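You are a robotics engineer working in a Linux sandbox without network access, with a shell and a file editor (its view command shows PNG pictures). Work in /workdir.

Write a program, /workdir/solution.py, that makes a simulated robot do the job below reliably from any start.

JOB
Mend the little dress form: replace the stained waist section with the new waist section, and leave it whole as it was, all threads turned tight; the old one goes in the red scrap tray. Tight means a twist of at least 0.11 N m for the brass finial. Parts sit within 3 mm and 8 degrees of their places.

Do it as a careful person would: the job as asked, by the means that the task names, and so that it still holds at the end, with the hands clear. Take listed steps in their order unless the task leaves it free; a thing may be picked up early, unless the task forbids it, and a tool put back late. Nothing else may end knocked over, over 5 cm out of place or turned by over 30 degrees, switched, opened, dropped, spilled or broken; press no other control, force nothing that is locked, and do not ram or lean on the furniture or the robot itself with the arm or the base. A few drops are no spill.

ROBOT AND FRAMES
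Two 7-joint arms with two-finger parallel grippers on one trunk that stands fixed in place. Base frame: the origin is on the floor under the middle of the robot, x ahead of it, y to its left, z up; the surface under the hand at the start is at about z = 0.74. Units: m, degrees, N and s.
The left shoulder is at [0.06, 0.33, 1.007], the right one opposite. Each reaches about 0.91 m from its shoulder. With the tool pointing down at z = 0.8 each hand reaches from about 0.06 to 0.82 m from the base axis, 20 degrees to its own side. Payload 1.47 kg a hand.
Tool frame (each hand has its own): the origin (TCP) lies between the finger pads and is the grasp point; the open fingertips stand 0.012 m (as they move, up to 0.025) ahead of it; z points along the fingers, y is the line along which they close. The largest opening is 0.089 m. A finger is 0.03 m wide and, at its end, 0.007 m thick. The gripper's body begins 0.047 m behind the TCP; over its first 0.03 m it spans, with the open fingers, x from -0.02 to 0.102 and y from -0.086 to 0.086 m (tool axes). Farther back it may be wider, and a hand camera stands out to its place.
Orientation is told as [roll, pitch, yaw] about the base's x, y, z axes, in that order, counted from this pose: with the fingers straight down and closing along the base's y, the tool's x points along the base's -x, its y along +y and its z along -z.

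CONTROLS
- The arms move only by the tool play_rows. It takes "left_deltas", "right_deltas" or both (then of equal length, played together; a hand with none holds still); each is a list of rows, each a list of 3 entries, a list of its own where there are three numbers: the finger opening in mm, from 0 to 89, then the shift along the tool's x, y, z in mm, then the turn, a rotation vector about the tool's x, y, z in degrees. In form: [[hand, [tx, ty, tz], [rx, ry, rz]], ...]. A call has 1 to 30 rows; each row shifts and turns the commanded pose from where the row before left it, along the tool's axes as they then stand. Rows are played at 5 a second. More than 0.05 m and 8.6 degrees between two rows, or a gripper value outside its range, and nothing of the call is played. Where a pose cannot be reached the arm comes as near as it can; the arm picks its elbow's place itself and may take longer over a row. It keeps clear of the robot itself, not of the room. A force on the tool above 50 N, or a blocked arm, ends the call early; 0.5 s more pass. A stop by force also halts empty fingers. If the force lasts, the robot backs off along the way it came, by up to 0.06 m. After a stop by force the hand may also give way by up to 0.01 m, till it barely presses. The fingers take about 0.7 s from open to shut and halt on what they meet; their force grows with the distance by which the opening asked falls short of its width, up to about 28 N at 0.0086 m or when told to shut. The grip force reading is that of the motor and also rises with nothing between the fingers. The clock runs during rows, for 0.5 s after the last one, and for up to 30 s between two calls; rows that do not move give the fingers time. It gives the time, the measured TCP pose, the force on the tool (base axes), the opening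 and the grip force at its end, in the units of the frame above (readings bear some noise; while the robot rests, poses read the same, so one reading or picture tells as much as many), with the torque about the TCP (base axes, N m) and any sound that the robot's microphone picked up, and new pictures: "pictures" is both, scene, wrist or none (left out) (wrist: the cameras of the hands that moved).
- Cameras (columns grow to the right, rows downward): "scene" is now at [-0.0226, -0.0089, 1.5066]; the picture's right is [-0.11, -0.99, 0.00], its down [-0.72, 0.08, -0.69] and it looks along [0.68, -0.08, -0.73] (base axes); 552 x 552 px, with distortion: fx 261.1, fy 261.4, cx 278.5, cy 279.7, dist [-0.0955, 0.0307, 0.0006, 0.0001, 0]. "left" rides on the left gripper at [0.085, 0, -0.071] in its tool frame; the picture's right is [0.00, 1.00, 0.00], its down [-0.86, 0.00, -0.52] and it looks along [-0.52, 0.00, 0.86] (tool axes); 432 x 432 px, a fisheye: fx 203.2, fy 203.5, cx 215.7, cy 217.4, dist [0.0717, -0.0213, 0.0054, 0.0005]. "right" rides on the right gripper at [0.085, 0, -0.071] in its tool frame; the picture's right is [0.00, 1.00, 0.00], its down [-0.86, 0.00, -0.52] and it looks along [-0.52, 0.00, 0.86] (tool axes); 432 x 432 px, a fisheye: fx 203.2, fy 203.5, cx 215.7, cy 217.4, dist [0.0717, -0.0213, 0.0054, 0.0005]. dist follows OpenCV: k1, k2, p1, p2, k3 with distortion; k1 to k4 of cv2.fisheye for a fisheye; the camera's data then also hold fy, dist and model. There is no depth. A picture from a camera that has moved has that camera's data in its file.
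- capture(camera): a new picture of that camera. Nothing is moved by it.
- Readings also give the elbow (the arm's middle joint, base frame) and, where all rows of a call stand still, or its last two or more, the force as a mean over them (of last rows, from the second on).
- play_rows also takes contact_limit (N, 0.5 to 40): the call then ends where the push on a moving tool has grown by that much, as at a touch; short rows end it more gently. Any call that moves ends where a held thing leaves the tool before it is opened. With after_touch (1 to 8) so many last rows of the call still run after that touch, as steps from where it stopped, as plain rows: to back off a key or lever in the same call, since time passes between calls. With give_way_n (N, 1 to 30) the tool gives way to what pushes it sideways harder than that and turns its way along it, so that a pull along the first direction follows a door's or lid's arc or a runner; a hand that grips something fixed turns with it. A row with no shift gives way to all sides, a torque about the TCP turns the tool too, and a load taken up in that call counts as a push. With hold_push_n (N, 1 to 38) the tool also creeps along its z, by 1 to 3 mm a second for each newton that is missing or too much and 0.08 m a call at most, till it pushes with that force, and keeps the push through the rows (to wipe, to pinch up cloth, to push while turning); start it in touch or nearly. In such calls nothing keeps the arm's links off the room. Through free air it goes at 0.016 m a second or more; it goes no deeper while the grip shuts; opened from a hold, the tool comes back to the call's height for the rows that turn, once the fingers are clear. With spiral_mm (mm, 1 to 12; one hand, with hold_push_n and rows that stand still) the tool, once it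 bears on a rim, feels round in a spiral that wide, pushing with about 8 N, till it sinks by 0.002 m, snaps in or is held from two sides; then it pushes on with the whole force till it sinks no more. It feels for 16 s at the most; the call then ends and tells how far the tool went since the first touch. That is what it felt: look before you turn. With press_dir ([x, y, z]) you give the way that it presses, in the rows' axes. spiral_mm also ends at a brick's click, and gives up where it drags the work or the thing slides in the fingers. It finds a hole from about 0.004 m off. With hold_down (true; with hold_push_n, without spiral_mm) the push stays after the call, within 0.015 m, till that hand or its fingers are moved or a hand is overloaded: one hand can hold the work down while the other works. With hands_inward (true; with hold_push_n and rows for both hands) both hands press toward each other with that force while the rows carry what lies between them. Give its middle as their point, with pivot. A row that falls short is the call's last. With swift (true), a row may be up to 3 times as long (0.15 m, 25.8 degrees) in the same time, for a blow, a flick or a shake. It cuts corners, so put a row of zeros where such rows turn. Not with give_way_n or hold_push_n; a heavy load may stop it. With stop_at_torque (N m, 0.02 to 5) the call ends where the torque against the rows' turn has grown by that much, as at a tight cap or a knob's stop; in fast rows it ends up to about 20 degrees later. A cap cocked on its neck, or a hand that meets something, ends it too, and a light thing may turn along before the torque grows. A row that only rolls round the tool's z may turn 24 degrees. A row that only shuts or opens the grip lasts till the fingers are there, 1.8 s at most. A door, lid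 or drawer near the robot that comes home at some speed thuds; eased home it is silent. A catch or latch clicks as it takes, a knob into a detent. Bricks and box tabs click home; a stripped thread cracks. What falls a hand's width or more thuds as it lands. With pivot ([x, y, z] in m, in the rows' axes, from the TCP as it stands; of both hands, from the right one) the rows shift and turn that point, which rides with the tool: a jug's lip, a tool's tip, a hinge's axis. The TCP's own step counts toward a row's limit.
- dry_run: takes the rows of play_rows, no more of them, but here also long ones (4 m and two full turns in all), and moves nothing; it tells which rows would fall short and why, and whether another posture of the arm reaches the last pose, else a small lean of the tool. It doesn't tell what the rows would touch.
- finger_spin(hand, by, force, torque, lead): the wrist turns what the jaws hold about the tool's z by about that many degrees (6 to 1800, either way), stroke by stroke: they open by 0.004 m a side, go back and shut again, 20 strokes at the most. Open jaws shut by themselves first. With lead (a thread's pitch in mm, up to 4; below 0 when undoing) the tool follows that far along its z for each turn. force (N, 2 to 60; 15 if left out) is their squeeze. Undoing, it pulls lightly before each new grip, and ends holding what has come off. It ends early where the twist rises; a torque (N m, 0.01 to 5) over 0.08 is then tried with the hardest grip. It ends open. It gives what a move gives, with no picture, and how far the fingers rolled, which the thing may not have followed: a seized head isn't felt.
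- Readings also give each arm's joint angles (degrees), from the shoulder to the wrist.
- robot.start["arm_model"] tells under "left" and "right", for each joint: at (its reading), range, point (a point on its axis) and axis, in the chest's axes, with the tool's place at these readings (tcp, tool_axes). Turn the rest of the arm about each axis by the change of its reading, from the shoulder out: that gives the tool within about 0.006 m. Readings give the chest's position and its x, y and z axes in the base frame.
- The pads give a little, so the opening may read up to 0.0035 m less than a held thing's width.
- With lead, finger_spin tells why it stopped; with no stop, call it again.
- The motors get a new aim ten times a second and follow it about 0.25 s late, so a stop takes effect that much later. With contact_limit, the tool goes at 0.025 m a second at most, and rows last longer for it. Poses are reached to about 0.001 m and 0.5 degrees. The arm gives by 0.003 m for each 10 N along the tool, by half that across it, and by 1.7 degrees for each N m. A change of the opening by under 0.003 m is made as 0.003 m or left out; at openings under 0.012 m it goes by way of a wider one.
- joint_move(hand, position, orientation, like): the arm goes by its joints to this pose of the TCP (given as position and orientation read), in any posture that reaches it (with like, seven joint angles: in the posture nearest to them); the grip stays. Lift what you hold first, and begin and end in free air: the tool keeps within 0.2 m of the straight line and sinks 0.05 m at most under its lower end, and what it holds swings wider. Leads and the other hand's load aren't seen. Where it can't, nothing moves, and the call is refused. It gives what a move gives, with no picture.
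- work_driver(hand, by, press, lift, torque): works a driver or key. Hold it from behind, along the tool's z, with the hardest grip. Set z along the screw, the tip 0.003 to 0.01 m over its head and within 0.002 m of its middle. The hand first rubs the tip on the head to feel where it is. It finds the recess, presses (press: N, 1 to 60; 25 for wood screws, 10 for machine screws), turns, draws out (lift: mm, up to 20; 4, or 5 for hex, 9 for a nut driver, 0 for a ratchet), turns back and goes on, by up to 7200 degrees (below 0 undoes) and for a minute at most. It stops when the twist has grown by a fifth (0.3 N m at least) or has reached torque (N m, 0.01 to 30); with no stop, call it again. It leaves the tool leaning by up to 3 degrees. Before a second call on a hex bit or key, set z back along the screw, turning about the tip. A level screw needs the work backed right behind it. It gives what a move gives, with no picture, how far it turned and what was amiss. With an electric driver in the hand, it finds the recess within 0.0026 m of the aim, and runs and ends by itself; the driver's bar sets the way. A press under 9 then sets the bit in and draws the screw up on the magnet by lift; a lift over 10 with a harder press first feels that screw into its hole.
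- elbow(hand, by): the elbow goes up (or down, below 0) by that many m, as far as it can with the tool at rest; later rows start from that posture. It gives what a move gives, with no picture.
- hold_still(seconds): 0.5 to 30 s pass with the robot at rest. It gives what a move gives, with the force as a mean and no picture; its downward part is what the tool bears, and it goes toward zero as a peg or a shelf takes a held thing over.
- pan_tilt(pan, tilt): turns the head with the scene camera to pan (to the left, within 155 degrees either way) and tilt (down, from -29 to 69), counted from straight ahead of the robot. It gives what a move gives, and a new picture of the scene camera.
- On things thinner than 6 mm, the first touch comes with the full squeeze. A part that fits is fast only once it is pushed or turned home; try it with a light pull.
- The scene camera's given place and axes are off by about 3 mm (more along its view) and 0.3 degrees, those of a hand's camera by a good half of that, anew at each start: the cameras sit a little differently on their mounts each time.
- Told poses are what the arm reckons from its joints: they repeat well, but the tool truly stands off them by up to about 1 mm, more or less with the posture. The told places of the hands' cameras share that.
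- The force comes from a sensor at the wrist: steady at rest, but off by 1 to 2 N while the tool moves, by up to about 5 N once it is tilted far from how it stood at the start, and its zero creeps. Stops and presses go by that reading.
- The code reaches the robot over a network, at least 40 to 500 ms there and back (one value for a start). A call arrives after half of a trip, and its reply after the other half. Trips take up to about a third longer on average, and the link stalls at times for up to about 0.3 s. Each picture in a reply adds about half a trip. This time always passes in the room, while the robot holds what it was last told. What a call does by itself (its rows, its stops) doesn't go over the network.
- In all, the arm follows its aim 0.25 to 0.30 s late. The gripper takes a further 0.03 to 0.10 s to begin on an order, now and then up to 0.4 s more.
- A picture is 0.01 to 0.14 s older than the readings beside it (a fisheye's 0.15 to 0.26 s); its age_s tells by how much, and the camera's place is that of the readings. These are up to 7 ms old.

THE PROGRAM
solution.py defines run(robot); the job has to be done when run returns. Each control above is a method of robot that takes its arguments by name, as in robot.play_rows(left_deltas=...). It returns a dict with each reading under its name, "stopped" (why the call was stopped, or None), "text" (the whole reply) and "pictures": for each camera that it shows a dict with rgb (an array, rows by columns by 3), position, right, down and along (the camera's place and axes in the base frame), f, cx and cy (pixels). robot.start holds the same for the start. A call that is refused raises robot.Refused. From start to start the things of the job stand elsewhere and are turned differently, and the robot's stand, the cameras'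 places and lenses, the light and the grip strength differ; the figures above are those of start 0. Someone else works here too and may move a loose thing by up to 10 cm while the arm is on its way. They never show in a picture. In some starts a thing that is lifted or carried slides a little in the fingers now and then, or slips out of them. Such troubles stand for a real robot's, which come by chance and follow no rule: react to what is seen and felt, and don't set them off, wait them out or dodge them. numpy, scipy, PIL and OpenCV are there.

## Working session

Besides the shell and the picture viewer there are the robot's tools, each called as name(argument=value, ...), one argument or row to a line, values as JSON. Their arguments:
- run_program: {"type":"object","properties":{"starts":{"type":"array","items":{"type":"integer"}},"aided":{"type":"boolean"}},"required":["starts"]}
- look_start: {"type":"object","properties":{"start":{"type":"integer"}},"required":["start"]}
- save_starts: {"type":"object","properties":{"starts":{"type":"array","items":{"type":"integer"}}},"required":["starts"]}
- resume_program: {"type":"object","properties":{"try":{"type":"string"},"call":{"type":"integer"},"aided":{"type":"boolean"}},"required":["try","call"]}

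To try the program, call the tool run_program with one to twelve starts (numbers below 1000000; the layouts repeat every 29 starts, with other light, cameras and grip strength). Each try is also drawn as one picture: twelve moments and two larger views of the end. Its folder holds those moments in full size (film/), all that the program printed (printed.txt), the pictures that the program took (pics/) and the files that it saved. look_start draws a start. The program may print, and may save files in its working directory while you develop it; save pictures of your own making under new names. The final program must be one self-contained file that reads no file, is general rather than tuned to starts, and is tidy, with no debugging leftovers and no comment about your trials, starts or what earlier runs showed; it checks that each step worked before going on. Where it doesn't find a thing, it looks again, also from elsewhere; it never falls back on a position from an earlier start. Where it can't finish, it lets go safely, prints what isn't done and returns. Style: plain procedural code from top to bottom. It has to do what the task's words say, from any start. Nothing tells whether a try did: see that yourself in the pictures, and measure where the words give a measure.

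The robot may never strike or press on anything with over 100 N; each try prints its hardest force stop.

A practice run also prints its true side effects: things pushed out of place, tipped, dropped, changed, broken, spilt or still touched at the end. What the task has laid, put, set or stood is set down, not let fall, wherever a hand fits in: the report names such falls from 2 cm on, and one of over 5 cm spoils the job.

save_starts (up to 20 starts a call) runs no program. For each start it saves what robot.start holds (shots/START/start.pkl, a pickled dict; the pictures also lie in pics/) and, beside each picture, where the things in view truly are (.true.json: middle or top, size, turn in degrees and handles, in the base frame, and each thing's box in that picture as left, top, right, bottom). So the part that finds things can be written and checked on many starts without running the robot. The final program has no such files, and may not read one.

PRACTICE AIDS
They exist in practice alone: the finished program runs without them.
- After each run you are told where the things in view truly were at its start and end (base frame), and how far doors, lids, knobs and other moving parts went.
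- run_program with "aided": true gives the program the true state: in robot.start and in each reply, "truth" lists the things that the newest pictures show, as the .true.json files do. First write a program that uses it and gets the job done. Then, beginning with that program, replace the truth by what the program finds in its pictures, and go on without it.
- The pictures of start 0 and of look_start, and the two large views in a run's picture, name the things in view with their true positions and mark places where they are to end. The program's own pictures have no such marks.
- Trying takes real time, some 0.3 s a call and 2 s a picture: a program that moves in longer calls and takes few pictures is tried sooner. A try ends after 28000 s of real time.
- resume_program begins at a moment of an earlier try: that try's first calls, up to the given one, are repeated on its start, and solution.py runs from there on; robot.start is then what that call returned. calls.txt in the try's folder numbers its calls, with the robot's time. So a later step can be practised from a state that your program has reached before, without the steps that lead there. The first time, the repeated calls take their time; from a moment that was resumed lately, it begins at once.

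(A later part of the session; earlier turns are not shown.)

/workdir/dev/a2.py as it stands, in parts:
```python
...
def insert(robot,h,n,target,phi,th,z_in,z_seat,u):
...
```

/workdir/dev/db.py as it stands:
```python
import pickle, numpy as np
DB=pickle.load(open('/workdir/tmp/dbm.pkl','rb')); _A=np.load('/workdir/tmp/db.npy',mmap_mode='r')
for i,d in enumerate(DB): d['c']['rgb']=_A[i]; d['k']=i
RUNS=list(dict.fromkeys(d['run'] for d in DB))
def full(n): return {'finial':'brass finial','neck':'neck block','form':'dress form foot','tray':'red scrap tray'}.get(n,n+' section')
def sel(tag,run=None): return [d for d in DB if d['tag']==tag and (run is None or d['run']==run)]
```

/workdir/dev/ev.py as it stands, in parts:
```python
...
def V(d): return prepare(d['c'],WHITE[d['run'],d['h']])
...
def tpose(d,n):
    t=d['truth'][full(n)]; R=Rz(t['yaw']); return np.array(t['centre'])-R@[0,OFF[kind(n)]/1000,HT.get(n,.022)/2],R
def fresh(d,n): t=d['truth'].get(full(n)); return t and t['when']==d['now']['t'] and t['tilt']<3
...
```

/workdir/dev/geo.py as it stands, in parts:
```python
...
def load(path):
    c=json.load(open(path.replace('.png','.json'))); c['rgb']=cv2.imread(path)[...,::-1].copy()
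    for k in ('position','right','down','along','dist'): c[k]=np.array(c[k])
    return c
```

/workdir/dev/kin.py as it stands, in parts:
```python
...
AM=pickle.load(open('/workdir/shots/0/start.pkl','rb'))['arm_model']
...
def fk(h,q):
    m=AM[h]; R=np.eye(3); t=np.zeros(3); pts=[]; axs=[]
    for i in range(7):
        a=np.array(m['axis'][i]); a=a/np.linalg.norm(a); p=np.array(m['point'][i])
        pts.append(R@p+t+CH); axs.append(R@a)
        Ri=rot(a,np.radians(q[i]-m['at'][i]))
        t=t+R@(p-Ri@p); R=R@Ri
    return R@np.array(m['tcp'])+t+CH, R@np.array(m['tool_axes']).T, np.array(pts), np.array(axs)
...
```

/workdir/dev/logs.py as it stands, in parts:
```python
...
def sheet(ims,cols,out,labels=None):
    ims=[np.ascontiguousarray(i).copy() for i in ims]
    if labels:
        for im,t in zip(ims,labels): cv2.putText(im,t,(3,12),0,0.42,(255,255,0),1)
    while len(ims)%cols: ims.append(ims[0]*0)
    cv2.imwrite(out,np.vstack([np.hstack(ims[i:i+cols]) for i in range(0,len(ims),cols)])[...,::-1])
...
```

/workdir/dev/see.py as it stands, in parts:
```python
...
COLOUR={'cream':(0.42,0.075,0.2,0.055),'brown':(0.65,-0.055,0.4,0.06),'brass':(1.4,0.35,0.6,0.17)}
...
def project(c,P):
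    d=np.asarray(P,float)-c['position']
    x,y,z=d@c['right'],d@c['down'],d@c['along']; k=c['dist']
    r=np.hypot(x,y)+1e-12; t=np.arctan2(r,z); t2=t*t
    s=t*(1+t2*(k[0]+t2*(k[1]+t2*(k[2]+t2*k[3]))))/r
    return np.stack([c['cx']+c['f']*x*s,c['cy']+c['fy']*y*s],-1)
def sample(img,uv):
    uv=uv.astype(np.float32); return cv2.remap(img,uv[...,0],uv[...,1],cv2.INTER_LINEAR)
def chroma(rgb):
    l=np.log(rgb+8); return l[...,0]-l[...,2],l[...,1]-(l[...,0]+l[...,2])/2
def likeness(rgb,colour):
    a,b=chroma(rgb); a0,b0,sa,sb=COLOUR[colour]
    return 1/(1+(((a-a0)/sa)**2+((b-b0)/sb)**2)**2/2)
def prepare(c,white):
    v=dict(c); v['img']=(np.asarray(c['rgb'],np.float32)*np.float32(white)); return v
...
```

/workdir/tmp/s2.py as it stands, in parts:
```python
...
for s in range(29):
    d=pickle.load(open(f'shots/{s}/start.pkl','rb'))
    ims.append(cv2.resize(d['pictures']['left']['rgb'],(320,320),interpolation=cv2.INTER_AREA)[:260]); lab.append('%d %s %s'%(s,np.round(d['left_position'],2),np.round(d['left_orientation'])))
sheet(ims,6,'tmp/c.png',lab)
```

View /workdir/tmp/a.png

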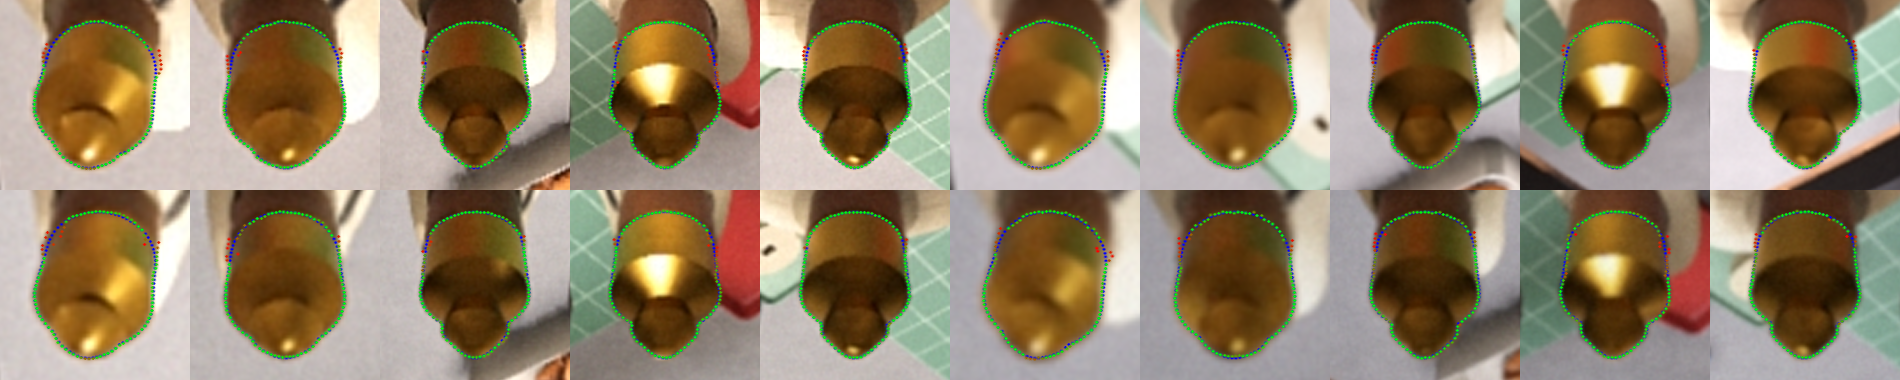

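```bash
cd /workdir && ls runs/014_start9; for r in runs/011_start* runs/014_start*; do echo -n "$r "; grep -h "break\|shut" $r/log.txt | head -4 | sed 's/.*M\[\(.*\)\] g.*/\1/' | awk -F, '{printf "%s ",$3}'; echo -n " | "; grep -h " turn " $r/log.txt | head -2 | sed 's/.*M\[\(.*\)\] g.*/\1/' | awk -F, '{printf "%s ",$3}'; grep -h " turn " $r/log.txt | awk '{printf "%s ",$3}' | tr ' ' '\n' | tail -2 | tr '\n' ' '; grep -h "MOVED dress" $r/log.txt | head -1 | cut -c1-110; echo; done | grep -v '^$'; python3 - <<'E'
import pickle,numpy as np,json,glob
o=[]
for s in range(29):
    T={}
    for f in glob.glob(f'shots/{s}/pics/*.true.json'):
        for t in json.load(open(f))['things']:
            if 'centre' in t: T[t['name']]=t
    c=T['dress form foot']['centre']; o.append((round(float(np.hypot(c[0]-0.06,0.33-abs(c[1]))),3),s))
print(sorted(o)[-10:])
E
grep -h "tighten\|screw \|touch\|truth" runs/014_start9/log.txt | cut -c1-140 | tail -28
```

```text
calls.txt
film
film.png
log.pkl
log.txt
pics
printed.txt
solution.py
runs/011_start0  0.0  -0.09  -0.05  -0.05  |  -0.01  -0.01 1895 2208 
runs/011_start1  0.0  -0.01  -0.06  -0.06  |  0.03  0.02 1900 2215 
runs/011_start2  0.02  -0.05  -0.02  -0.03  |  0.02  0.02 1963 2291 
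runs/011_start3  0.01  -0.08  -0.05  -0.03  |  -0.02  -0.02 1974 2303 
runs/014_start10  0.01  -0.06  -0.04  -0.01  |  -0.01  -0.02 1894 2208 
runs/014_start11  0.0  -0.06  -0.07  -0.04  |  -0.01  0.02 1945 2274 92.0   MOVED dress form foot [0.665, -0.023, 0.86] -73.0 0 -> [0.619, -0.039, 0.871] -73.0 22
runs/014_start12  0.07  -0.07  -0.04  -0.01  |  0.02  0.0 1917 2236 
runs/014_start13  -0.01  -0.08  -0.04  -0.04  |  0.02  0.01 1980 2310 538.2   MOVED dress form foot [0.499, 0.154, 0.861] -84.0 1 -> [0.499, 0.157, 0.861] -88.0 0
runs/014_start14  -0.02  -0.06  -0.04  -0.04  |  0.01  0.02 1874 2185 
runs/014_start15  0.0  -0.05  -0.06  -0.05  |  -0.01  -0.01 1947 2270 91.5   MOVED dress form foot [0.72, 0.171, 0.86] -109.0 0 -> [0.673, 0.186, 0.872] -109.0 22
runs/014_start4  0.0  -0.05  -0.04  -0.03  |  0.02  0.02 1588 1904 120.2   MOVED dress form foot [0.618, 0.129, 0.86] -100.0 0 -> [0.617, 0.127, 0.86] -96.0 0
runs/014_start5  0.0  -0.06  -0.05  -0.03  |  -0.02  0.02 1975 2305 412.3   MOVED dress form foot [0.519, 0.14, 0.86] -101.0 0 -> [0.521, 0.138, 0.861] -99.0 1
runs/014_start6  0.0  -0.05  -0.05  -0.05  |  0.02  -0.01 1895 2209 533.7   MOVED dress form foot [0.636, 0.175, 0.861] -128.0 1 -> [0.633, 0.175, 0.86] -128.0 0
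runs/014_start7  -0.03  -0.08  -0.06  -0.04  |  0.03  0.0 1912 2230 
runs/014_start8  0.0  -0.06  -0.05  -0.05  |  0.0  -0.01 1936 2258 
runs/014_start9  0.02  -0.06  -0.06  -0.06  |  0.0  0.02 1917 2235 
[(0.618, 16), (0.621, 17), (0.622, 12), (0.625, 25), (0.628, 19), (0.628, 26), (0.65, 7), (0.651, 20), (0.678, 11), (0.679, 15)]
568.2 touch l p[0.6543, 0.1748, 1.0086] o[-0.1, -0.3, -13.4] F[-0.1, -0.4, 0.5] M[0.07, -0.01, 0.01] g27.6/27 q[56, 63, -94, 67, 67, 104, 15
580.9 screw 317 l p[0.6533, 0.1742, 1.0016] o[-0.2, -0.1, 29.6] F[0.5, -0.4, 0.6] M[0.04, -0.03, -0.01] g27.6/28 q[39, 32, -36, 72, 18, 80, 
582.2    truth [0.653, 0.174, 0.991] 40.0 0 [0.653, 0.174, 0.86] -73.0
593.2 screw 631 l p[0.6537, 0.1735, 1.0001] o[0.2, -0.1, 26.5] F[-0.8, 1.9, 1.1] M[-0.01, -0.15, 0.02] g28.1/28 q[39, 33, -36, 72, 19, 81, -
594.5    truth [0.653, 0.174, 0.99] 86.0 0 [0.653, 0.174, 0.86] -73.0
606.0 screw 944 l p[0.6539, 0.174, 0.9991] o[0.2, -0.1, 26.9] F[-0.7, 2.0, 2.0] M[-0.08, -0.16, 0.02] g26.9/28 q[39, 33, -36, 72, 19, 81, -1
607.3    truth [0.653, 0.174, 0.989] 133.0 0 [0.653, 0.174, 0.86] -74.0
618.5 screw 1258 l p[0.6535, 0.1739, 0.9973] o[0.1, -0.1, 26.6] F[1.0, 1.7, 2.4] M[0.14, 0.04, 0.02] g27.6/28 q[38, 32, -34, 73, 18, 80, -14
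619.8    truth [0.653, 0.174, 0.988] 178.0 0 [0.653, 0.174, 0.86] -74.0
631.2 screw 1571 l p[0.6534, 0.1739, 0.9961] o[0.1, 0.0, 27.0] F[0.3, 2.5, 2.1] M[0.08, -0.01, -0.01] g28.1/28 q[39, 33, -36, 73, 19, 80, -1
632.5    truth [0.653, 0.174, 0.987] -134.0 0 [0.653, 0.174, 0.86] -74.0
648.3 screw 1885 l p[0.6531, 0.1736, 0.9948] o[0.1, -0.2, 27.4] F[0.8, 1.4, -0.1] M[0.08, -0.02, 0.01] g27.6/28 q[39, 33, -36, 73, 19, 80, -
649.6    truth [0.653, 0.174, 0.987] -87.0 0 [0.653, 0.174, 0.86] -74.0
664.3 screw 2152 l p[0.6534, 0.1737, 0.9947] o[0.1, -0.1, 72.2] F[-0.5, 0.8, -0.1] M[0.02, 0.01, -0.03] g27.1/28 q[44, 35, -44, 73, 24, 81, 
665.6    truth [0.654, 0.174, 0.986] 1.0 0 [0.654, 0.174, 0.86] -74.0
670.4   tighten l p[0.6531, 0.1739, 0.9952] o[-0.1, -0.2, 170.8] F[0.0, 0.0, 0.2] M[0.02, -0.01, 0.09] g27.6/28 q[52, 42, -60, 72, 36, 86, -
671.7   tighten l p[0.6531, 0.1739, 0.9952] o[-0.1, -0.2, 168.9] F[0.0, -0.2, 0.3] M[0.07, -0.02, 0.08] g27.6/28 q[52, 42, -60, 72, 35, 86, 
673.1   tighten l p[0.6531, 0.1739, 0.9952] o[-0.1, -0.2, 166.9] F[-0.1, -0.4, 0.2] M[0.08, -0.03, 0.08] g27.6/28 q[51, 42, -59, 72, 35, 85,
674.4   tighten l p[0.6531, 0.1739, 0.9952] o[-0.1, -0.2, 164.8] F[-0.3, -0.5, 0.0] M[0.06, -0.03, 0.12] g27.6/28 q[51, 42, -59, 72, 34, 85,
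675.6   tighten l p[0.6531, 0.174, 0.9952] o[-0.1, -0.2, 162.9] F[-0.2, -0.5, 0.2] M[0.07, -0.01, 0.1] g27.6/27 q[51, 41, -58, 72, 34, 85, -
677.0   tighten l p[0.6531, 0.174, 0.9952] o[-0.1, -0.2, 160.9] F[-0.4, -0.2, 0.1] M[0.06, -0.02, 0.14] g27.6/28 q[51, 41, -58, 72, 34, 85, 
678.3   tighten l p[0.6531, 0.174, 0.9952] o[-0.1, -0.2, 158.9] F[-0.6, -0.4, 0.3] M[0.07, -0.07, 0.16] g27.6/27 q[51, 41, -58, 72, 34, 85, 
679.6   tighten l p[0.6531, 0.174, 0.9952] o[-0.1, -0.2, 157.0] F[-0.2, -0.8, 0.1] M[0.08, -0.01, 0.18] g27.6/28 q[50, 41, -57, 72, 33, 85, 
680.8   tighten l p[0.6531, 0.174, 0.9952] o[-0.1, -0.2, 155.0] F[-0.3, -1.3, 0.0] M[0.05, -0.06, 0.19] g27.6/27 q[50, 40, -57, 72, 33, 84, 
683.6    truth [0.654, 0.174, 0.986] -17.0 0 [0.654, 0.174, 0.86] -74.0
```

```bash
cd /workdir && cat >> dev/see.py <<'E'
COLOUR.update(red=(1.1,-0.5,0.5,0.25),green=(-0.08,0.17,0.13,0.07),grey=(0,0,0.12,0.05))
CELL=0.004
GRID=np.stack(np.meshgrid(np.arange(0.1,0.9,CELL),np.arange(-0.6,0.7,CELL),0,indexing='ij'),-1)[:,:,0]
def from_above(view,z): return sample(view['img'],project(view,GRID+[0,0,z]))
def white_of(c):
    rgb=from_above(prepare(c,1),0.74)[(abs(GRID[...,0]-0.42)<0.12)&(abs(GRID[...,1]-0.05)<0.45)]
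    a,b=chroma(rgb); w=np.median(rgb[(abs(a)<0.25)&(abs(b)<0.07)&(rgb.mean(1)>90)],0)
    return w.mean()/w
def find_form(views):
    score=0
    for v in views:
        foot=from_above(v,0.745).mean(2); dark=np.clip(1-foot/np.percentile(foot,80)*1.4,0,0.6)/0.6
        cues=[cv2.blur(likeness(from_above(v,z),'cream'),(9,9)) for z in (0.81,0.87,0.92)]
        cues+=[cv2.blur(likeness(from_above(v,0.985),'brass'),(5,5)),cv2.blur(dark,(23,23))]
        score=score+np.prod(np.array(cues)+0.05,0)
    i=np.unravel_index(score.argmax(),score.shape)
    s2=score.copy(); s2[np.linalg.norm(GRID-GRID[i],axis=2)<0.05]=0
    return GRID[i],score[i],s2.max()
def patches(mask,least):
    n,label,stats,_=cv2.connectedComponentsWithStats(np.uint8(mask))
    return [GRID[label==k] for k in 1+np.argsort(-stats[1:,4]) if stats[k,4]*CELL**2>=least]
E
cat > tmp/s9.py <<'E'
import sys; sys.path.insert(0,'dev')
from see import *; from logs import sheet
import pickle,glob,json
np.set_printoptions(precision=3,suppress=True,linewidth=200)
ims=[];lab=[]
for s in range(29):
    d=pickle.load(open(f'shots/{s}/start.pkl','rb')); T={}
    for f in glob.glob(f'shots/{s}/pics/*.true.json'):
        for t in json.load(open(f))['things']:
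            if 'centre' in t: T[t['name']]=t
    vs=[]
    for h in('left','right'):
        c={k:(np.array(v) if isinstance(v,list) else v) for k,v in d['pictures'][h].items()}; vs.append(prepare(c,white_of(c)))
    p,sc,s2=find_form(vs); e=(p-T['dress form foot']['centre'])[:2]*1000
    red=np.max([likeness(from_above(v,0.76),'red') for v in vs],0)>0.5; P=patches(red,0.005)
    (cx,cy),(w,hh),a=cv2.minAreaRect(np.float32(P[0][:,:2]*1000))
    print(s,e.round(),'%.3f %.3f'%(sc,s2),'| red',len(P),(np.array([cx,cy])-np.array(T['red scrap tray']['centre'][:2])*1000).round(),round(w),round(hh),round((a-T['red scrap tray']['yaw']+45)%90-45))
    if s%4==0:
        im=from_above(vs[0],0.74); ims.append(np.uint8(im.clip(0,255))[::-1,::-1]); 
        m=np.stack([likeness(im,'cream'),likeness(im,'green'),likeness(im,'grey')],-1); ims.append(np.uint8(m*255)[::-1,::-1])
sheet(ims,4,'tmp/a.png')
E
python3 tmp/s9.py
```

```text
0 [-25.  12.] 0.180 0.015 | red 1 [-3.  4.] 156 128 1
1 [-23.   7.] 0.182 0.014 | red 1 [-5. -1.] 153 136 -1
2 [-15.  -9.] 0.491 0.009 | red 1 [-3. -1.] 154 135 0Traceback (most recent call last):
  File "/workdir/tmp/s9.py", line 17, in <module>
    print(s,e.round(),'%.3f %.3f'%(sc,s2),'| red',len(P),(np.array([cx,cy])-np.array(T['red scrap tray']['centre'][:2])*1000).round(),round(w),round(hh),round((a-T['red scrap tray']['yaw']+45)%90-45))
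                                                                                     ~^^^^^^^^^^^^^^^^^^
KeyError: 'red scrap tray'
```

View /workdir/tmp/a.png

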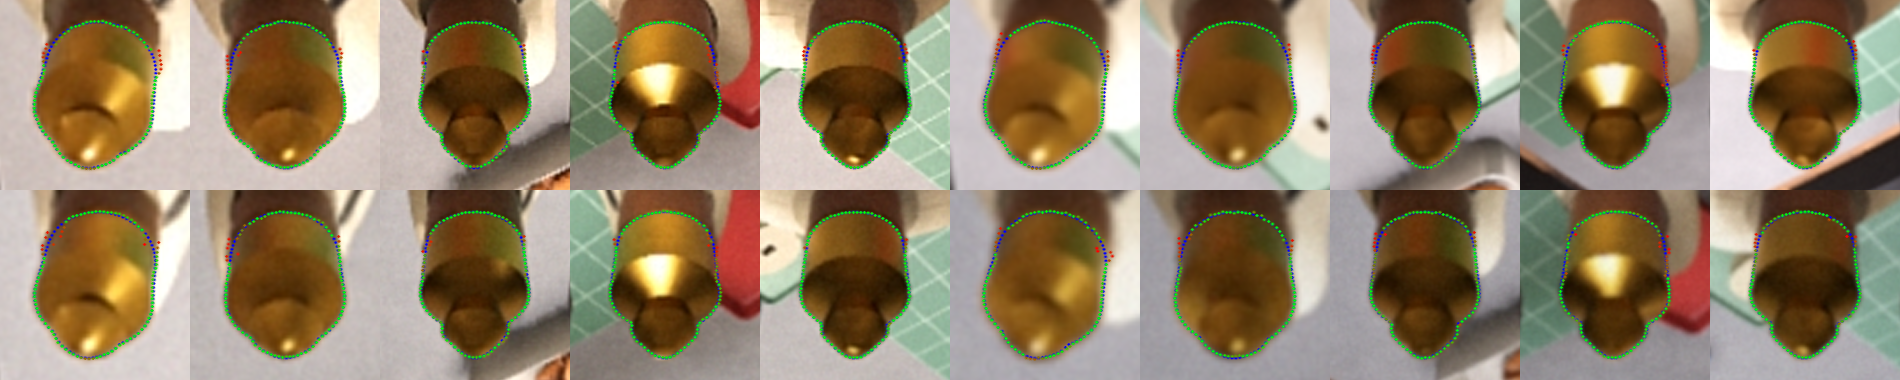

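```bash
cd /workdir && sed -i "s/            if 'centre' in t: T\[t\['name'\]\]=t/            if 'top' in t: t['centre']=t['top']\n            if 'centre' in t: T[t['name']]=t/" tmp/s9.py && sed -i "s/^    print(s,e.round()/    if 'red scrap tray' in T: print(s,e.round()/" tmp/s9.py && python3 tmp/s9.py | paste - - 
```

```text
0 [-25.  12.] 0.180 0.015 | red 1 [-3.  4.] 156 128 1	1 [-23.   7.] 0.182 0.014 | red 1 [-5. -1.] 153 136 -1
2 [-15.  -9.] 0.491 0.009 | red 1 [-3. -1.] 154 135 0	3 [-8. -8.] 0.463 0.016 | red 1 [-3. -0.] 149 134 0
4 [-22.   3.] 0.117 0.013 | red 1 [-3.  2.] 138 155 0	5 [-15. -16.] 0.157 0.015 | red 1 [-5.  4.] 135 162 0
6 [-22.   5.] 0.167 0.014 | red 1 [-2.  1.] 136 157 -1	7 [-24.   2.] 0.152 0.006 | red 1 [-5. -1.] 132 155 0
8 [-17.  -7.] 0.267 0.015 | red 1 [-3.  3.] 156 138 -1	9 [-26.   6.] 0.175 0.023 | red 1 [-8.  2.] 155 135 0
10 [-20.  -4.] 0.155 0.012 | red 1 [-8.  0.] 152 136 -2	11 [-21.  -5.] 0.413 0.011 | red 1 [-3.  2.] 154 132 0
12 [-26.   7.] 0.251 0.039 | red 1 [-3.  0.] 152 128 0	13 [-11. -14.] 0.354 0.008 | red 1 [-4.  0.] 152 132 -1
14 [-22.  -7.] 0.218 0.025 | red 1 [-6. -1.] 156 128 0	15 [-28.   0.] 0.083 0.017 | red 1 [-3. -2.] 148 133 0
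16 [-25.   7.] 0.131 0.026 | red 1 [-4. -1.] 155 136 -1	17 [-30.   0.] 0.210 0.014 | red 1 [-4. -3.] 132 152 0
18 [-24.   6.] 0.085 0.027 | red 1 [-3.  0.] 152 135 0	19 [-25.   4.] 0.106 0.018 | red 1 [-4. -1.] 152 132 0
20 [-29.   3.] 0.262 0.038 | red 1 [-6.  1.] 133 157 -1	21 [-11. -12.] 0.442 0.018 | red 1 [-5. -0.] 128 155 0
22 [-23.   5.] 0.195 0.021 | red 1 [-4. -1.] 152 132 0	23 [ -8. -13.] 0.378 0.016 | red 1 [-3. -4.] 153 134 1
24 [-20.   0.] 0.066 0.015 | red 1 [-6. -4.] 148 136 -1	25 [-19.  -9.] 0.281 0.007 | red 1 [-6.  3.] 156 132 -1
26 [-20. -13.] 0.343 0.020 | red 1 [-2. -2.] 132 155 0	27 [-26.   3.] 0.135 0.017 | red 1 [-7. -2.] 156 136 0
28 [-16.  -8.] 0.257 0.006 | red 1 [-1. -0.] 134 154 -1	
```

View /workdir/tmp/a.png

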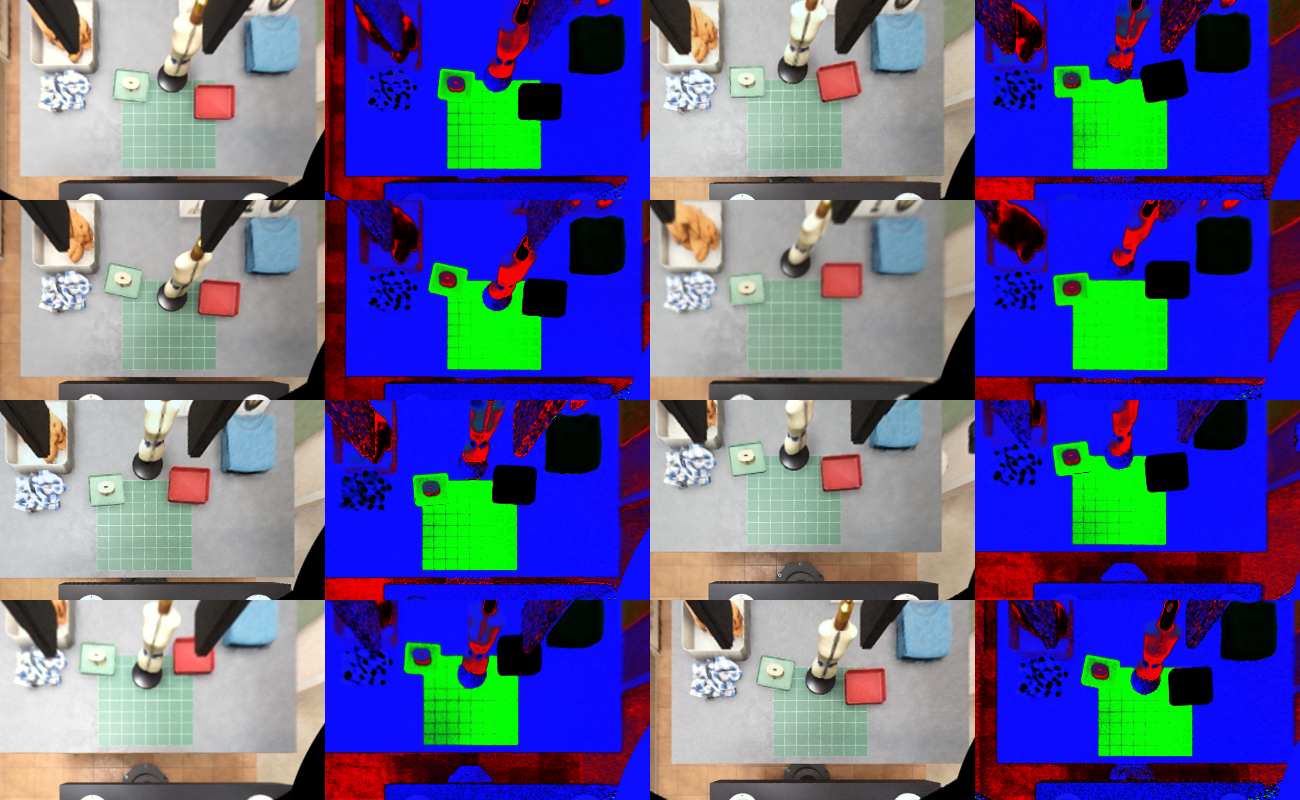

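```bash
cd /workdir && cat > tmp/s10.py <<'E'
import sys; sys.path.insert(0,'dev')
from ev import *
rows=[];tab=[]
for d in DB:
    if d['tag'] not in('start','rest','oblique new waist','over new waist','over rib','parked bust','finial far','near new waist'): continue
    v=V(d)
    for n in ('new waist','rib','bust'):
        if not fresh(d,n) or full(n) in d['held'].values(): continue
        p,R=tpose(d,n)
        if p[2]>0.76: continue
        uv=project(v,p+np.array([[x,y,.022] for x in(-.02,-.015,.015,.02) for y in(-.01,0,.01)])@R.T)
        if uv[:,1].max()>260 or np.linalg.norm(uv-216,axis=1).max()>190: continue
        rgb=sample(v['img'],uv[None])[0]; rows.append(np.c_[rgb.mean(1),np.transpose(chroma(rgb))])
rows=np.vstack(rows)
for lo,hi in [(30,70),(70,110),(110,150),(150,180),(180,200),(200,220),(220,230),(230,240),(240,260)]:
    r=rows[(rows[:,0]>lo)&(rows[:,0]<=hi)]
    if len(r): print(lo,hi,len(r),np.percentile(r[:,1],[5,50,95]),np.percentile(r[:,2],[5,50,95]))
def side(c,ctr,half,res):
    ctr=np.array(ctr); d=ctr-c['position']; d/=np.linalg.norm(d); r=np.cross(d,[0,0,1.]); r/=np.linalg.norm(r); up=np.cross(r,d)
    s=np.arange(-half,half,res); P=ctr+s[None,:,None]*r-s[:,None,None]*up
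    uv=project(c,P).astype(np.float32); return cv2.remap(np.array(c['rgb']),uv[...,0],uv[...,1],cv2.INTER_CUBIC)
ims=[];lab=[]
L=[d for d in DB if d['run']=='014_start15' and d['truth']['shoulder section']['tilt']>150 and d['truth']['shoulder section']['when']==d['now']['t']]
L.sort(key=lambda d:np.linalg.norm(d['c']['position']-d['truth']['shoulder section']['centre']))
for d in L[:3]: ims.append(side(d['c'],d['truth']['shoulder section']['centre'],.06,.0005)); lab.append(d['tag'])
for run in RUNS[5:10]:
    d=sel('oblique new waist',run)[0]; ims.append(side(d['c'],d['truth']['new waist section']['centre'],.06,.0005)); lab.append(run)
sheet(ims,8,'tmp/a.png',lab)
E
python3 tmp/s10.py
```

```text
70 110 58 [0.35 0.57 0.64] [0.06 0.08 0.1 ]
110 150 37 [0.33 0.55 0.61] [0.07 0.08 0.1 ]
150 180 198 [0.26 0.29 0.32] [0.06 0.07 0.08]
180 200 532 [0.19 0.28 0.31] [0.05 0.06 0.08]
200 220 379 [0.11 0.25 0.29] [0.04 0.05 0.07]
220 230 265 [0.12 0.17 0.26] [0.04 0.05 0.07]
230 240 213 [0.08 0.14 0.2 ] [0.04 0.05 0.08]
240 260 394 [0.03 0.1  0.16] [0.02 0.05 0.07]
```

View /workdir/tmp/a.png

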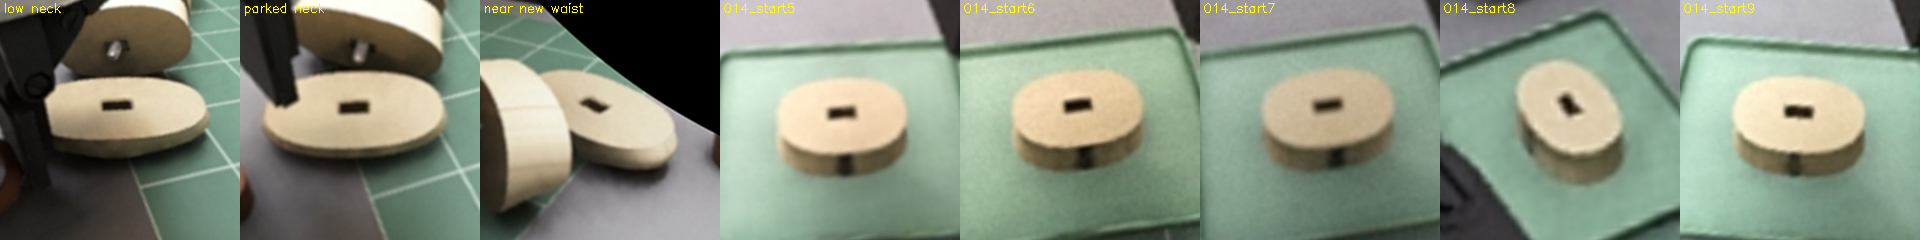

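```bash
cd /workdir && grep -h "dry" dev/*.py | head -5 | cut -c1-250; grep -rh -i -A3 "dry" runs/0*/printed.txt | head -12 | cut -c1-400; python3 - <<'E'
import sys; sys.path.insert(0,'dev')
from kin import *
from db import *
np.set_printoptions(precision=3,suppress=True,linewidth=200)
P,R,pts,ax=fk('left',AM['left']['at']); print((pts-P)@R)
print({tuple(d['truth']['dress form foot']['foot_top_z']) for d in DB if d['tag']=='start'})
import collections
E=collections.defaultdict(list)
for d in DB:
    if d['tag']!='start' and d['h'] in d['aim']: E[d['tag'].split()[0]].append(np.abs(np.array(d['now'][d['h']+'_position'])-d['aim'][d['h']][0])*1000)
for k in ('finial','post','at','over','near','standoff','above'): print(k,np.percentile(E[k],[50,90],axis=0).ravel())
E
python3 - <<'E'
import pickle
L=pickle.load(open('/workdir/runs/014_start9/log.pkl','rb'))
print([k for k in L[10]['now']]); print(L[139]['now']['text'][:900])
E
```

```text
def cgo(robot,h,p,phi,th,gap,step=0.04,turn=7.5,still=0,dry=False,**kw):
    if dry: return robot.dry_run(**{h+'_deltas':rows})
    r=cgo(robot,h,[0.3,0.1,0.766],-90,60,50,dry=True); print({k:v for k,v in r.items() if k not in('truth',)})
    r=cgo(robot,h,[0.25,0.2,0.766],-30,60,50,dry=True); print({k:v for k,v in r.items() if k not in('truth',)})
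    r=cgo(robot,h,[0.9,0.0,1.0],-90,60,50,dry=True); print({k:v for k,v in r.items() if k not in('truth',)})
[[ 0.31   0.201  0.13 ]
 [ 0.31   0.201  0.13 ]
 [ 0.355  0.301 -0.142]
 [ 0.317  0.27  -0.16 ]
 [ 0.056  0.051 -0.247]
 [ 0.056  0.051 -0.247]
 [ 0.    -0.    -0.15 ]]
{(0.74, 0.981)}
finial [0.2 0.3 0.3 0.5 0.7 0.8]
post [0.582 0.599 0.6   1.743 1.608 1.77 ]
at [0.497 0.467 0.5   1.234 1.576 1.4  ]
over [0.472 0.5   0.6   1.8   1.103 1.4  ]
near [0.424 0.4   0.55  1.96  1.13  1.3  ]
standoff [0.357 0.449 0.5   1.385 1.402 1.7  ]
above [0.4   0.5   0.4   1.449 1.473 1.5  ]
['stopped', 'text', 't', 'left_position', 'left_orientation', 'left_ft_force', 'left_moment', 'left_finger_gap', 'left_gripper_force', 'left_joint angles', 'left_elbow', 'right_position', 'right_orientation', 'right_ft_force', 'right_moment', 'right_finger_gap', 'right_gripper_force', 'right_joint angles', 'right_elbow', 'chest position', 'chest axes', "right joints allow a turn about the tool's z of", "left joints allow a turn about the tool's z of", 'left_mean force', 'right_mean force']
t: 318.2
left_position: [0.6509, 0.1836, 0.9212]
left_orientation: [-0.6, 61.0, 105.4]
left_ft_force: [0.9, 3.8, 1.6]
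left_mean force: [0.41, 4.08, 2.4]
left_moment: [-0.03, 0.24, -0.21]
left_finger_gap: 0.0468
left_gripper_force: 28.4
left_joint angles: [139.4, -32.5, -134.4, 108.8, 55.9, 45.3, -117.8]
left_elbow: [0.227, 0.4241, 1.2341]
right_position: [0.3598, -0.3601, 1.1197]
right_orientation: [0.1, 0.1, -29.9]
right_ft_force: [0.0, -0.1, -0.2]
right_mean force: [0.0, -0.15, -0.12]
right_moment: [0.05, 0.0, -0.02]
right_finger_gap: 0.0888
right_gripper_force: 0.0
right_joint angles: [25.3, -36.1, -20.2, 121.3, -11.7, 93.0, -142.0]
right_elbow: [-0.052, -0.4029, 1.2732]
left joints allow a turn about the tool's z of: [130.0, -300.0]
the left tool went since the first touch: [-0.0007, 0.0009, -0.0708]
chest position: [0.0, 0.0001, 1.007]
chest axes: [[1.0, 0.0, 0.0], [0.0, 1.0, 0.0], 
```

```bash
cd /workdir && cp solution.py dev/a2_copy.py && cat > solution.py <<'E'
import numpy as np
def run(robot):
    for rows in ([[89,[-100,0,0],[0,0,0]],[89,[0,0,50],[0,0,170]]], [[89,[-300,0,0],[0,0,0]],[89,[-400,0,0],[0,0,0]],[89,[0,0,0],[0,0,-100]]], [[89,[0,0,0],[0,0,100]]]):
        r=robot.dry_run(left_deltas=rows); print({k:(v if k!='text' else v[:700]) for k,v in r.items() if k not in('pictures',) and not k.startswith(('left_','right_','chest','head'))})
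    for n in (1,3,3,3,6,6,6):
        r=robot.play_rows(left_deltas=[[89,[0,0,0],[0,0,0]]]*n); print(n,r['left_moment'],r['left_ft_force'],[k for k in r if 'mean' in k])
    for n in (1,1,1,2,2):
        r=robot.hold_still(seconds=n); print('hold',n,r['left_moment'],r['left_ft_force'],r['t'])
    p=np.array(r['left_position'])
    for k in range(6):
        r=robot.play_rows(left_deltas=[[89,[0.3,0.3,0.3],[0,0,0]]]); print((np.array(r['left_position'])-p).round(4))
E
```

```text
(no output)
```

run_program(
  starts=[0],
  aided=true,
)

```text
start 0: the program ran to its end; ended at 27 s after 21 calls; force stops 0; side effects: none; picture: runs/015_start0/film.png
truly, at the start (base frame, m): dress form foot middle [0.585, 0.008, 0.86], turned -95.0 degrees; seat section middle [0.588, 0.008, 0.806], turned -95.0 degrees; hip section middle [0.588, 0.008, 0.828], turned -95.0 degrees; new waist section middle [0.553, 0.171, 0.755], turned -96.0 degrees; rib section middle [0.583, 0.008, 0.872], turned -95.0 degrees; bust section middle [0.581, 0.008, 0.894], turned -95.0 degrees; chest section middle [0.582, 0.008, 0.916], turned -95.0 degrees; shoulder section middle [0.586, 0.008, 0.938], turned -95.0 degrees; neck block middle [0.586, 0.008, 0.959], turned -95.0 degrees; brass finial middle [0.585, 0.008, 0.986], turned -95.0 degrees; stained waist section middle [0.586, 0.008, 0.85], turned -95.0 degrees; red scrap tray top [0.483, -0.154, 0.744], turned -91.0 degrees; red scrap tray middle [0.483, -0.154, 0.752], turned -91.0 degrees; green spares tray middle [0.553, 0.171, 0.746], turned -96.0 degrees
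truly, at the end (base frame, m): dress form foot middle [0.585, 0.008, 0.86], turned -95.0 degrees; seat section middle [0.588, 0.008, 0.806], turned -95.0 degrees; hip section middle [0.588, 0.008, 0.828], turned -95.0 degrees; new waist section middle [0.553, 0.171, 0.755], turned -96.0 degrees; rib section middle [0.583, 0.008, 0.872], turned -95.0 degrees; bust section middle [0.581, 0.008, 0.894], turned -95.0 degrees; chest section middle [0.582, 0.008, 0.916], turned -95.0 degrees; shoulder section middle [0.586, 0.008, 0.938], turned -95.0 degrees; neck block middle [0.586, 0.008, 0.959], turned -95.0 degrees; brass finial middle [0.585, 0.008, 0.986], turned -95.0 degrees; stained waist section middle [0.586, 0.008, 0.85], turned -95.0 degrees; red scrap tray top [0.483, -0.154, 0.744], turned -91.0 degrees; red scrap tray middle [0.483, -0.154, 0.752], turned -91.0 degrees; green spares tray middle [0.553, 0.171, 0.746], turned -96.0 degrees
_top_z': [0.817, 0.839]}, {'name': 'new waist section', 'centre': [0.553, 0.171, 0.755], 'size': [0.068, 0.048, 0.022], 'yaw': -96.0, 'tilt': 0, 'foot_top_z': [0.744, 0.766]}, {'name': 'rib section', 'centre': [0.583, 0.008, 0.872], 'size': [0.073, 0.053, 0.022], 'yaw': -95.0, 'tilt': 0, 'foot_top_z': [0.861, 0.883]}, {'name': 'bust section', 'centre': [0.581, 0.008, 0.894], 'size': [0.078, 0.058, 0.022], 'yaw': -95.0, 'tilt': 0, 'foot_top_z': [0.883, 0.905]}, {'name': 'chest section', 'centre': [0.582, 0.008, 0.916], 'size': [0.086, 0.057, 0.022], 'yaw': -95.0, 'tilt': 0, 'foot_top_z': [0.905, 0.927]}, {'name': 'shoulder section', 'centre': [0.586, 0.008, 0.938], 'size': [0.092, 0.047, 0.022], 'yaw': -95.0, 'tilt': 0, 'foot_top_z': [0.927, 0.949]}, {'name': 'neck block', 'centre': [0.586, 0.008, 0.959], 'size': [0.029, 0.029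, 0.02], 'yaw': -95.0, 'tilt': 0, 'foot_top_z': [0.949, 0.969]}, {'name': 'brass finial', 'centre': [0.585, 0.008, 0.986], 'size': [0.028, 0.028, 0.034], 'yaw': -95.0, 'tilt': 0, 'foot_top_z': [0.969, 1.003]}, {'name': 'stained waist section', 'centre': [0.586, 0.008, 0.85], 'size': [0.068, 0.048, 0.022], 'yaw': -95.0, 'tilt': 0, 'foot_top_z': [0.839, 0.861]}, {'name': 'red scrap tray', 'top': [0.483, -0.154, 0.744], 'size': [0.14, 0.12], 'yaw': -91.0}, {'name': 'red scrap tray', 'centre': [0.483, -0.154, 0.752], 'size': [0.15, 0.13, 0.025], 'yaw': -91.0, 'tilt': 0, 'foot_top_z': [0.74, 0.765]}, {'name': 'green spares tray', 'centre': [0.553, 0.171, 0.746], 'size': [0.14, 0.12, 0.012], 'yaw': -96.0, 'tilt': 0, 'foot_top_z': [0.74, 0.752]}]}
1 [-0.01, 0.0, 0.0] [0.0, 0.1, -0.1] ['left_mean force', 'right_mean force']
3 [0.01, 0.01, 0.0] [0.1, -0.1, -0.1] ['left_mean force', 'right_mean force']
3 [0.01, 0.01, 0.0] [0.1, 0.0, 0.0] ['left_mean force', 'right_mean force']
3 [0.01, 0.02, 0.0] [0.1, -0.1, 0.0] ['left_mean force', 'right_mean force']
6 [0.0, 0.01, 0.0] [0.1, 0.0, -0.1] ['left_mean force', 'right_mean force']
6 [0.01, 0.02, 0.0] [0.1, -0.1, -0.1] ['left_mean force', 'right_mean force']
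6 [-0.01, 0.01, 0.0] [0.1, 0.1, 0.0] ['left_mean force', 'right_mean force']
hold 1 [0.01, 0.0, 0.0] [0.0, -0.1, 0.0] 12.8
hold 1 [0.01, 0.01, 0.0] [0.1, -0.1, -0.1] 14.6
hold 1 [0.01, 0.01, 0.0] [0.1, -0.1, 0.0] 16.3
hold 2 [0.0, 0.0, 0.0] [0.0, 0.0, 0.0] 19.0
hold 2 [0.02, 0.0, 0.0] [0.0, -0.1, -0.1] 21.7
[0. 0. 0.]
[-0.0006  0.0009 -0.0007]
[-0.0005  0.001  -0.0007]
[-0.0015  0.0011 -0.002 ]
[-0.0013  0.0011 -0.0018]
[-0.0014  0.0011 -0.0019]
```

```bash
cd /workdir && head -3 runs/015_start0/printed.txt | sed "s/'truth'.*//" | cut -c1-900; cp dev/a2.py solution.py; rm dev/a2_copy.py
```

```text
{'stopped': None, 'text': 'left hand would fall short: row 2 (row 2: joint 7 at its end (1 is at the shoulder); short by 0.028 m and 95.0 degrees; another posture of the arm reaches the last pose)', 'left hand would fall short': 'row 2 (row 2: joint 7 at its end (1 is at the shoulder); short by 0.028 m and 95.0 degrees; another posture of the arm reaches the last pose)', 
{'stopped': None, 'text': 'left hand would fall short: row 1, 2, 3 (row 1: the arm is stretched; short by 0.04 m and 0.0 degrees; no clear posture reaches the last pose from here)', 'left hand would fall short': 'row 1, 2, 3 (row 1: the arm is stretched; short by 0.04 m and 0.0 degrees; no clear posture reaches the last pose from here)', 
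{'stopped': None, 'text': 'every row is in reach', 'every row is in reach': '', 
```

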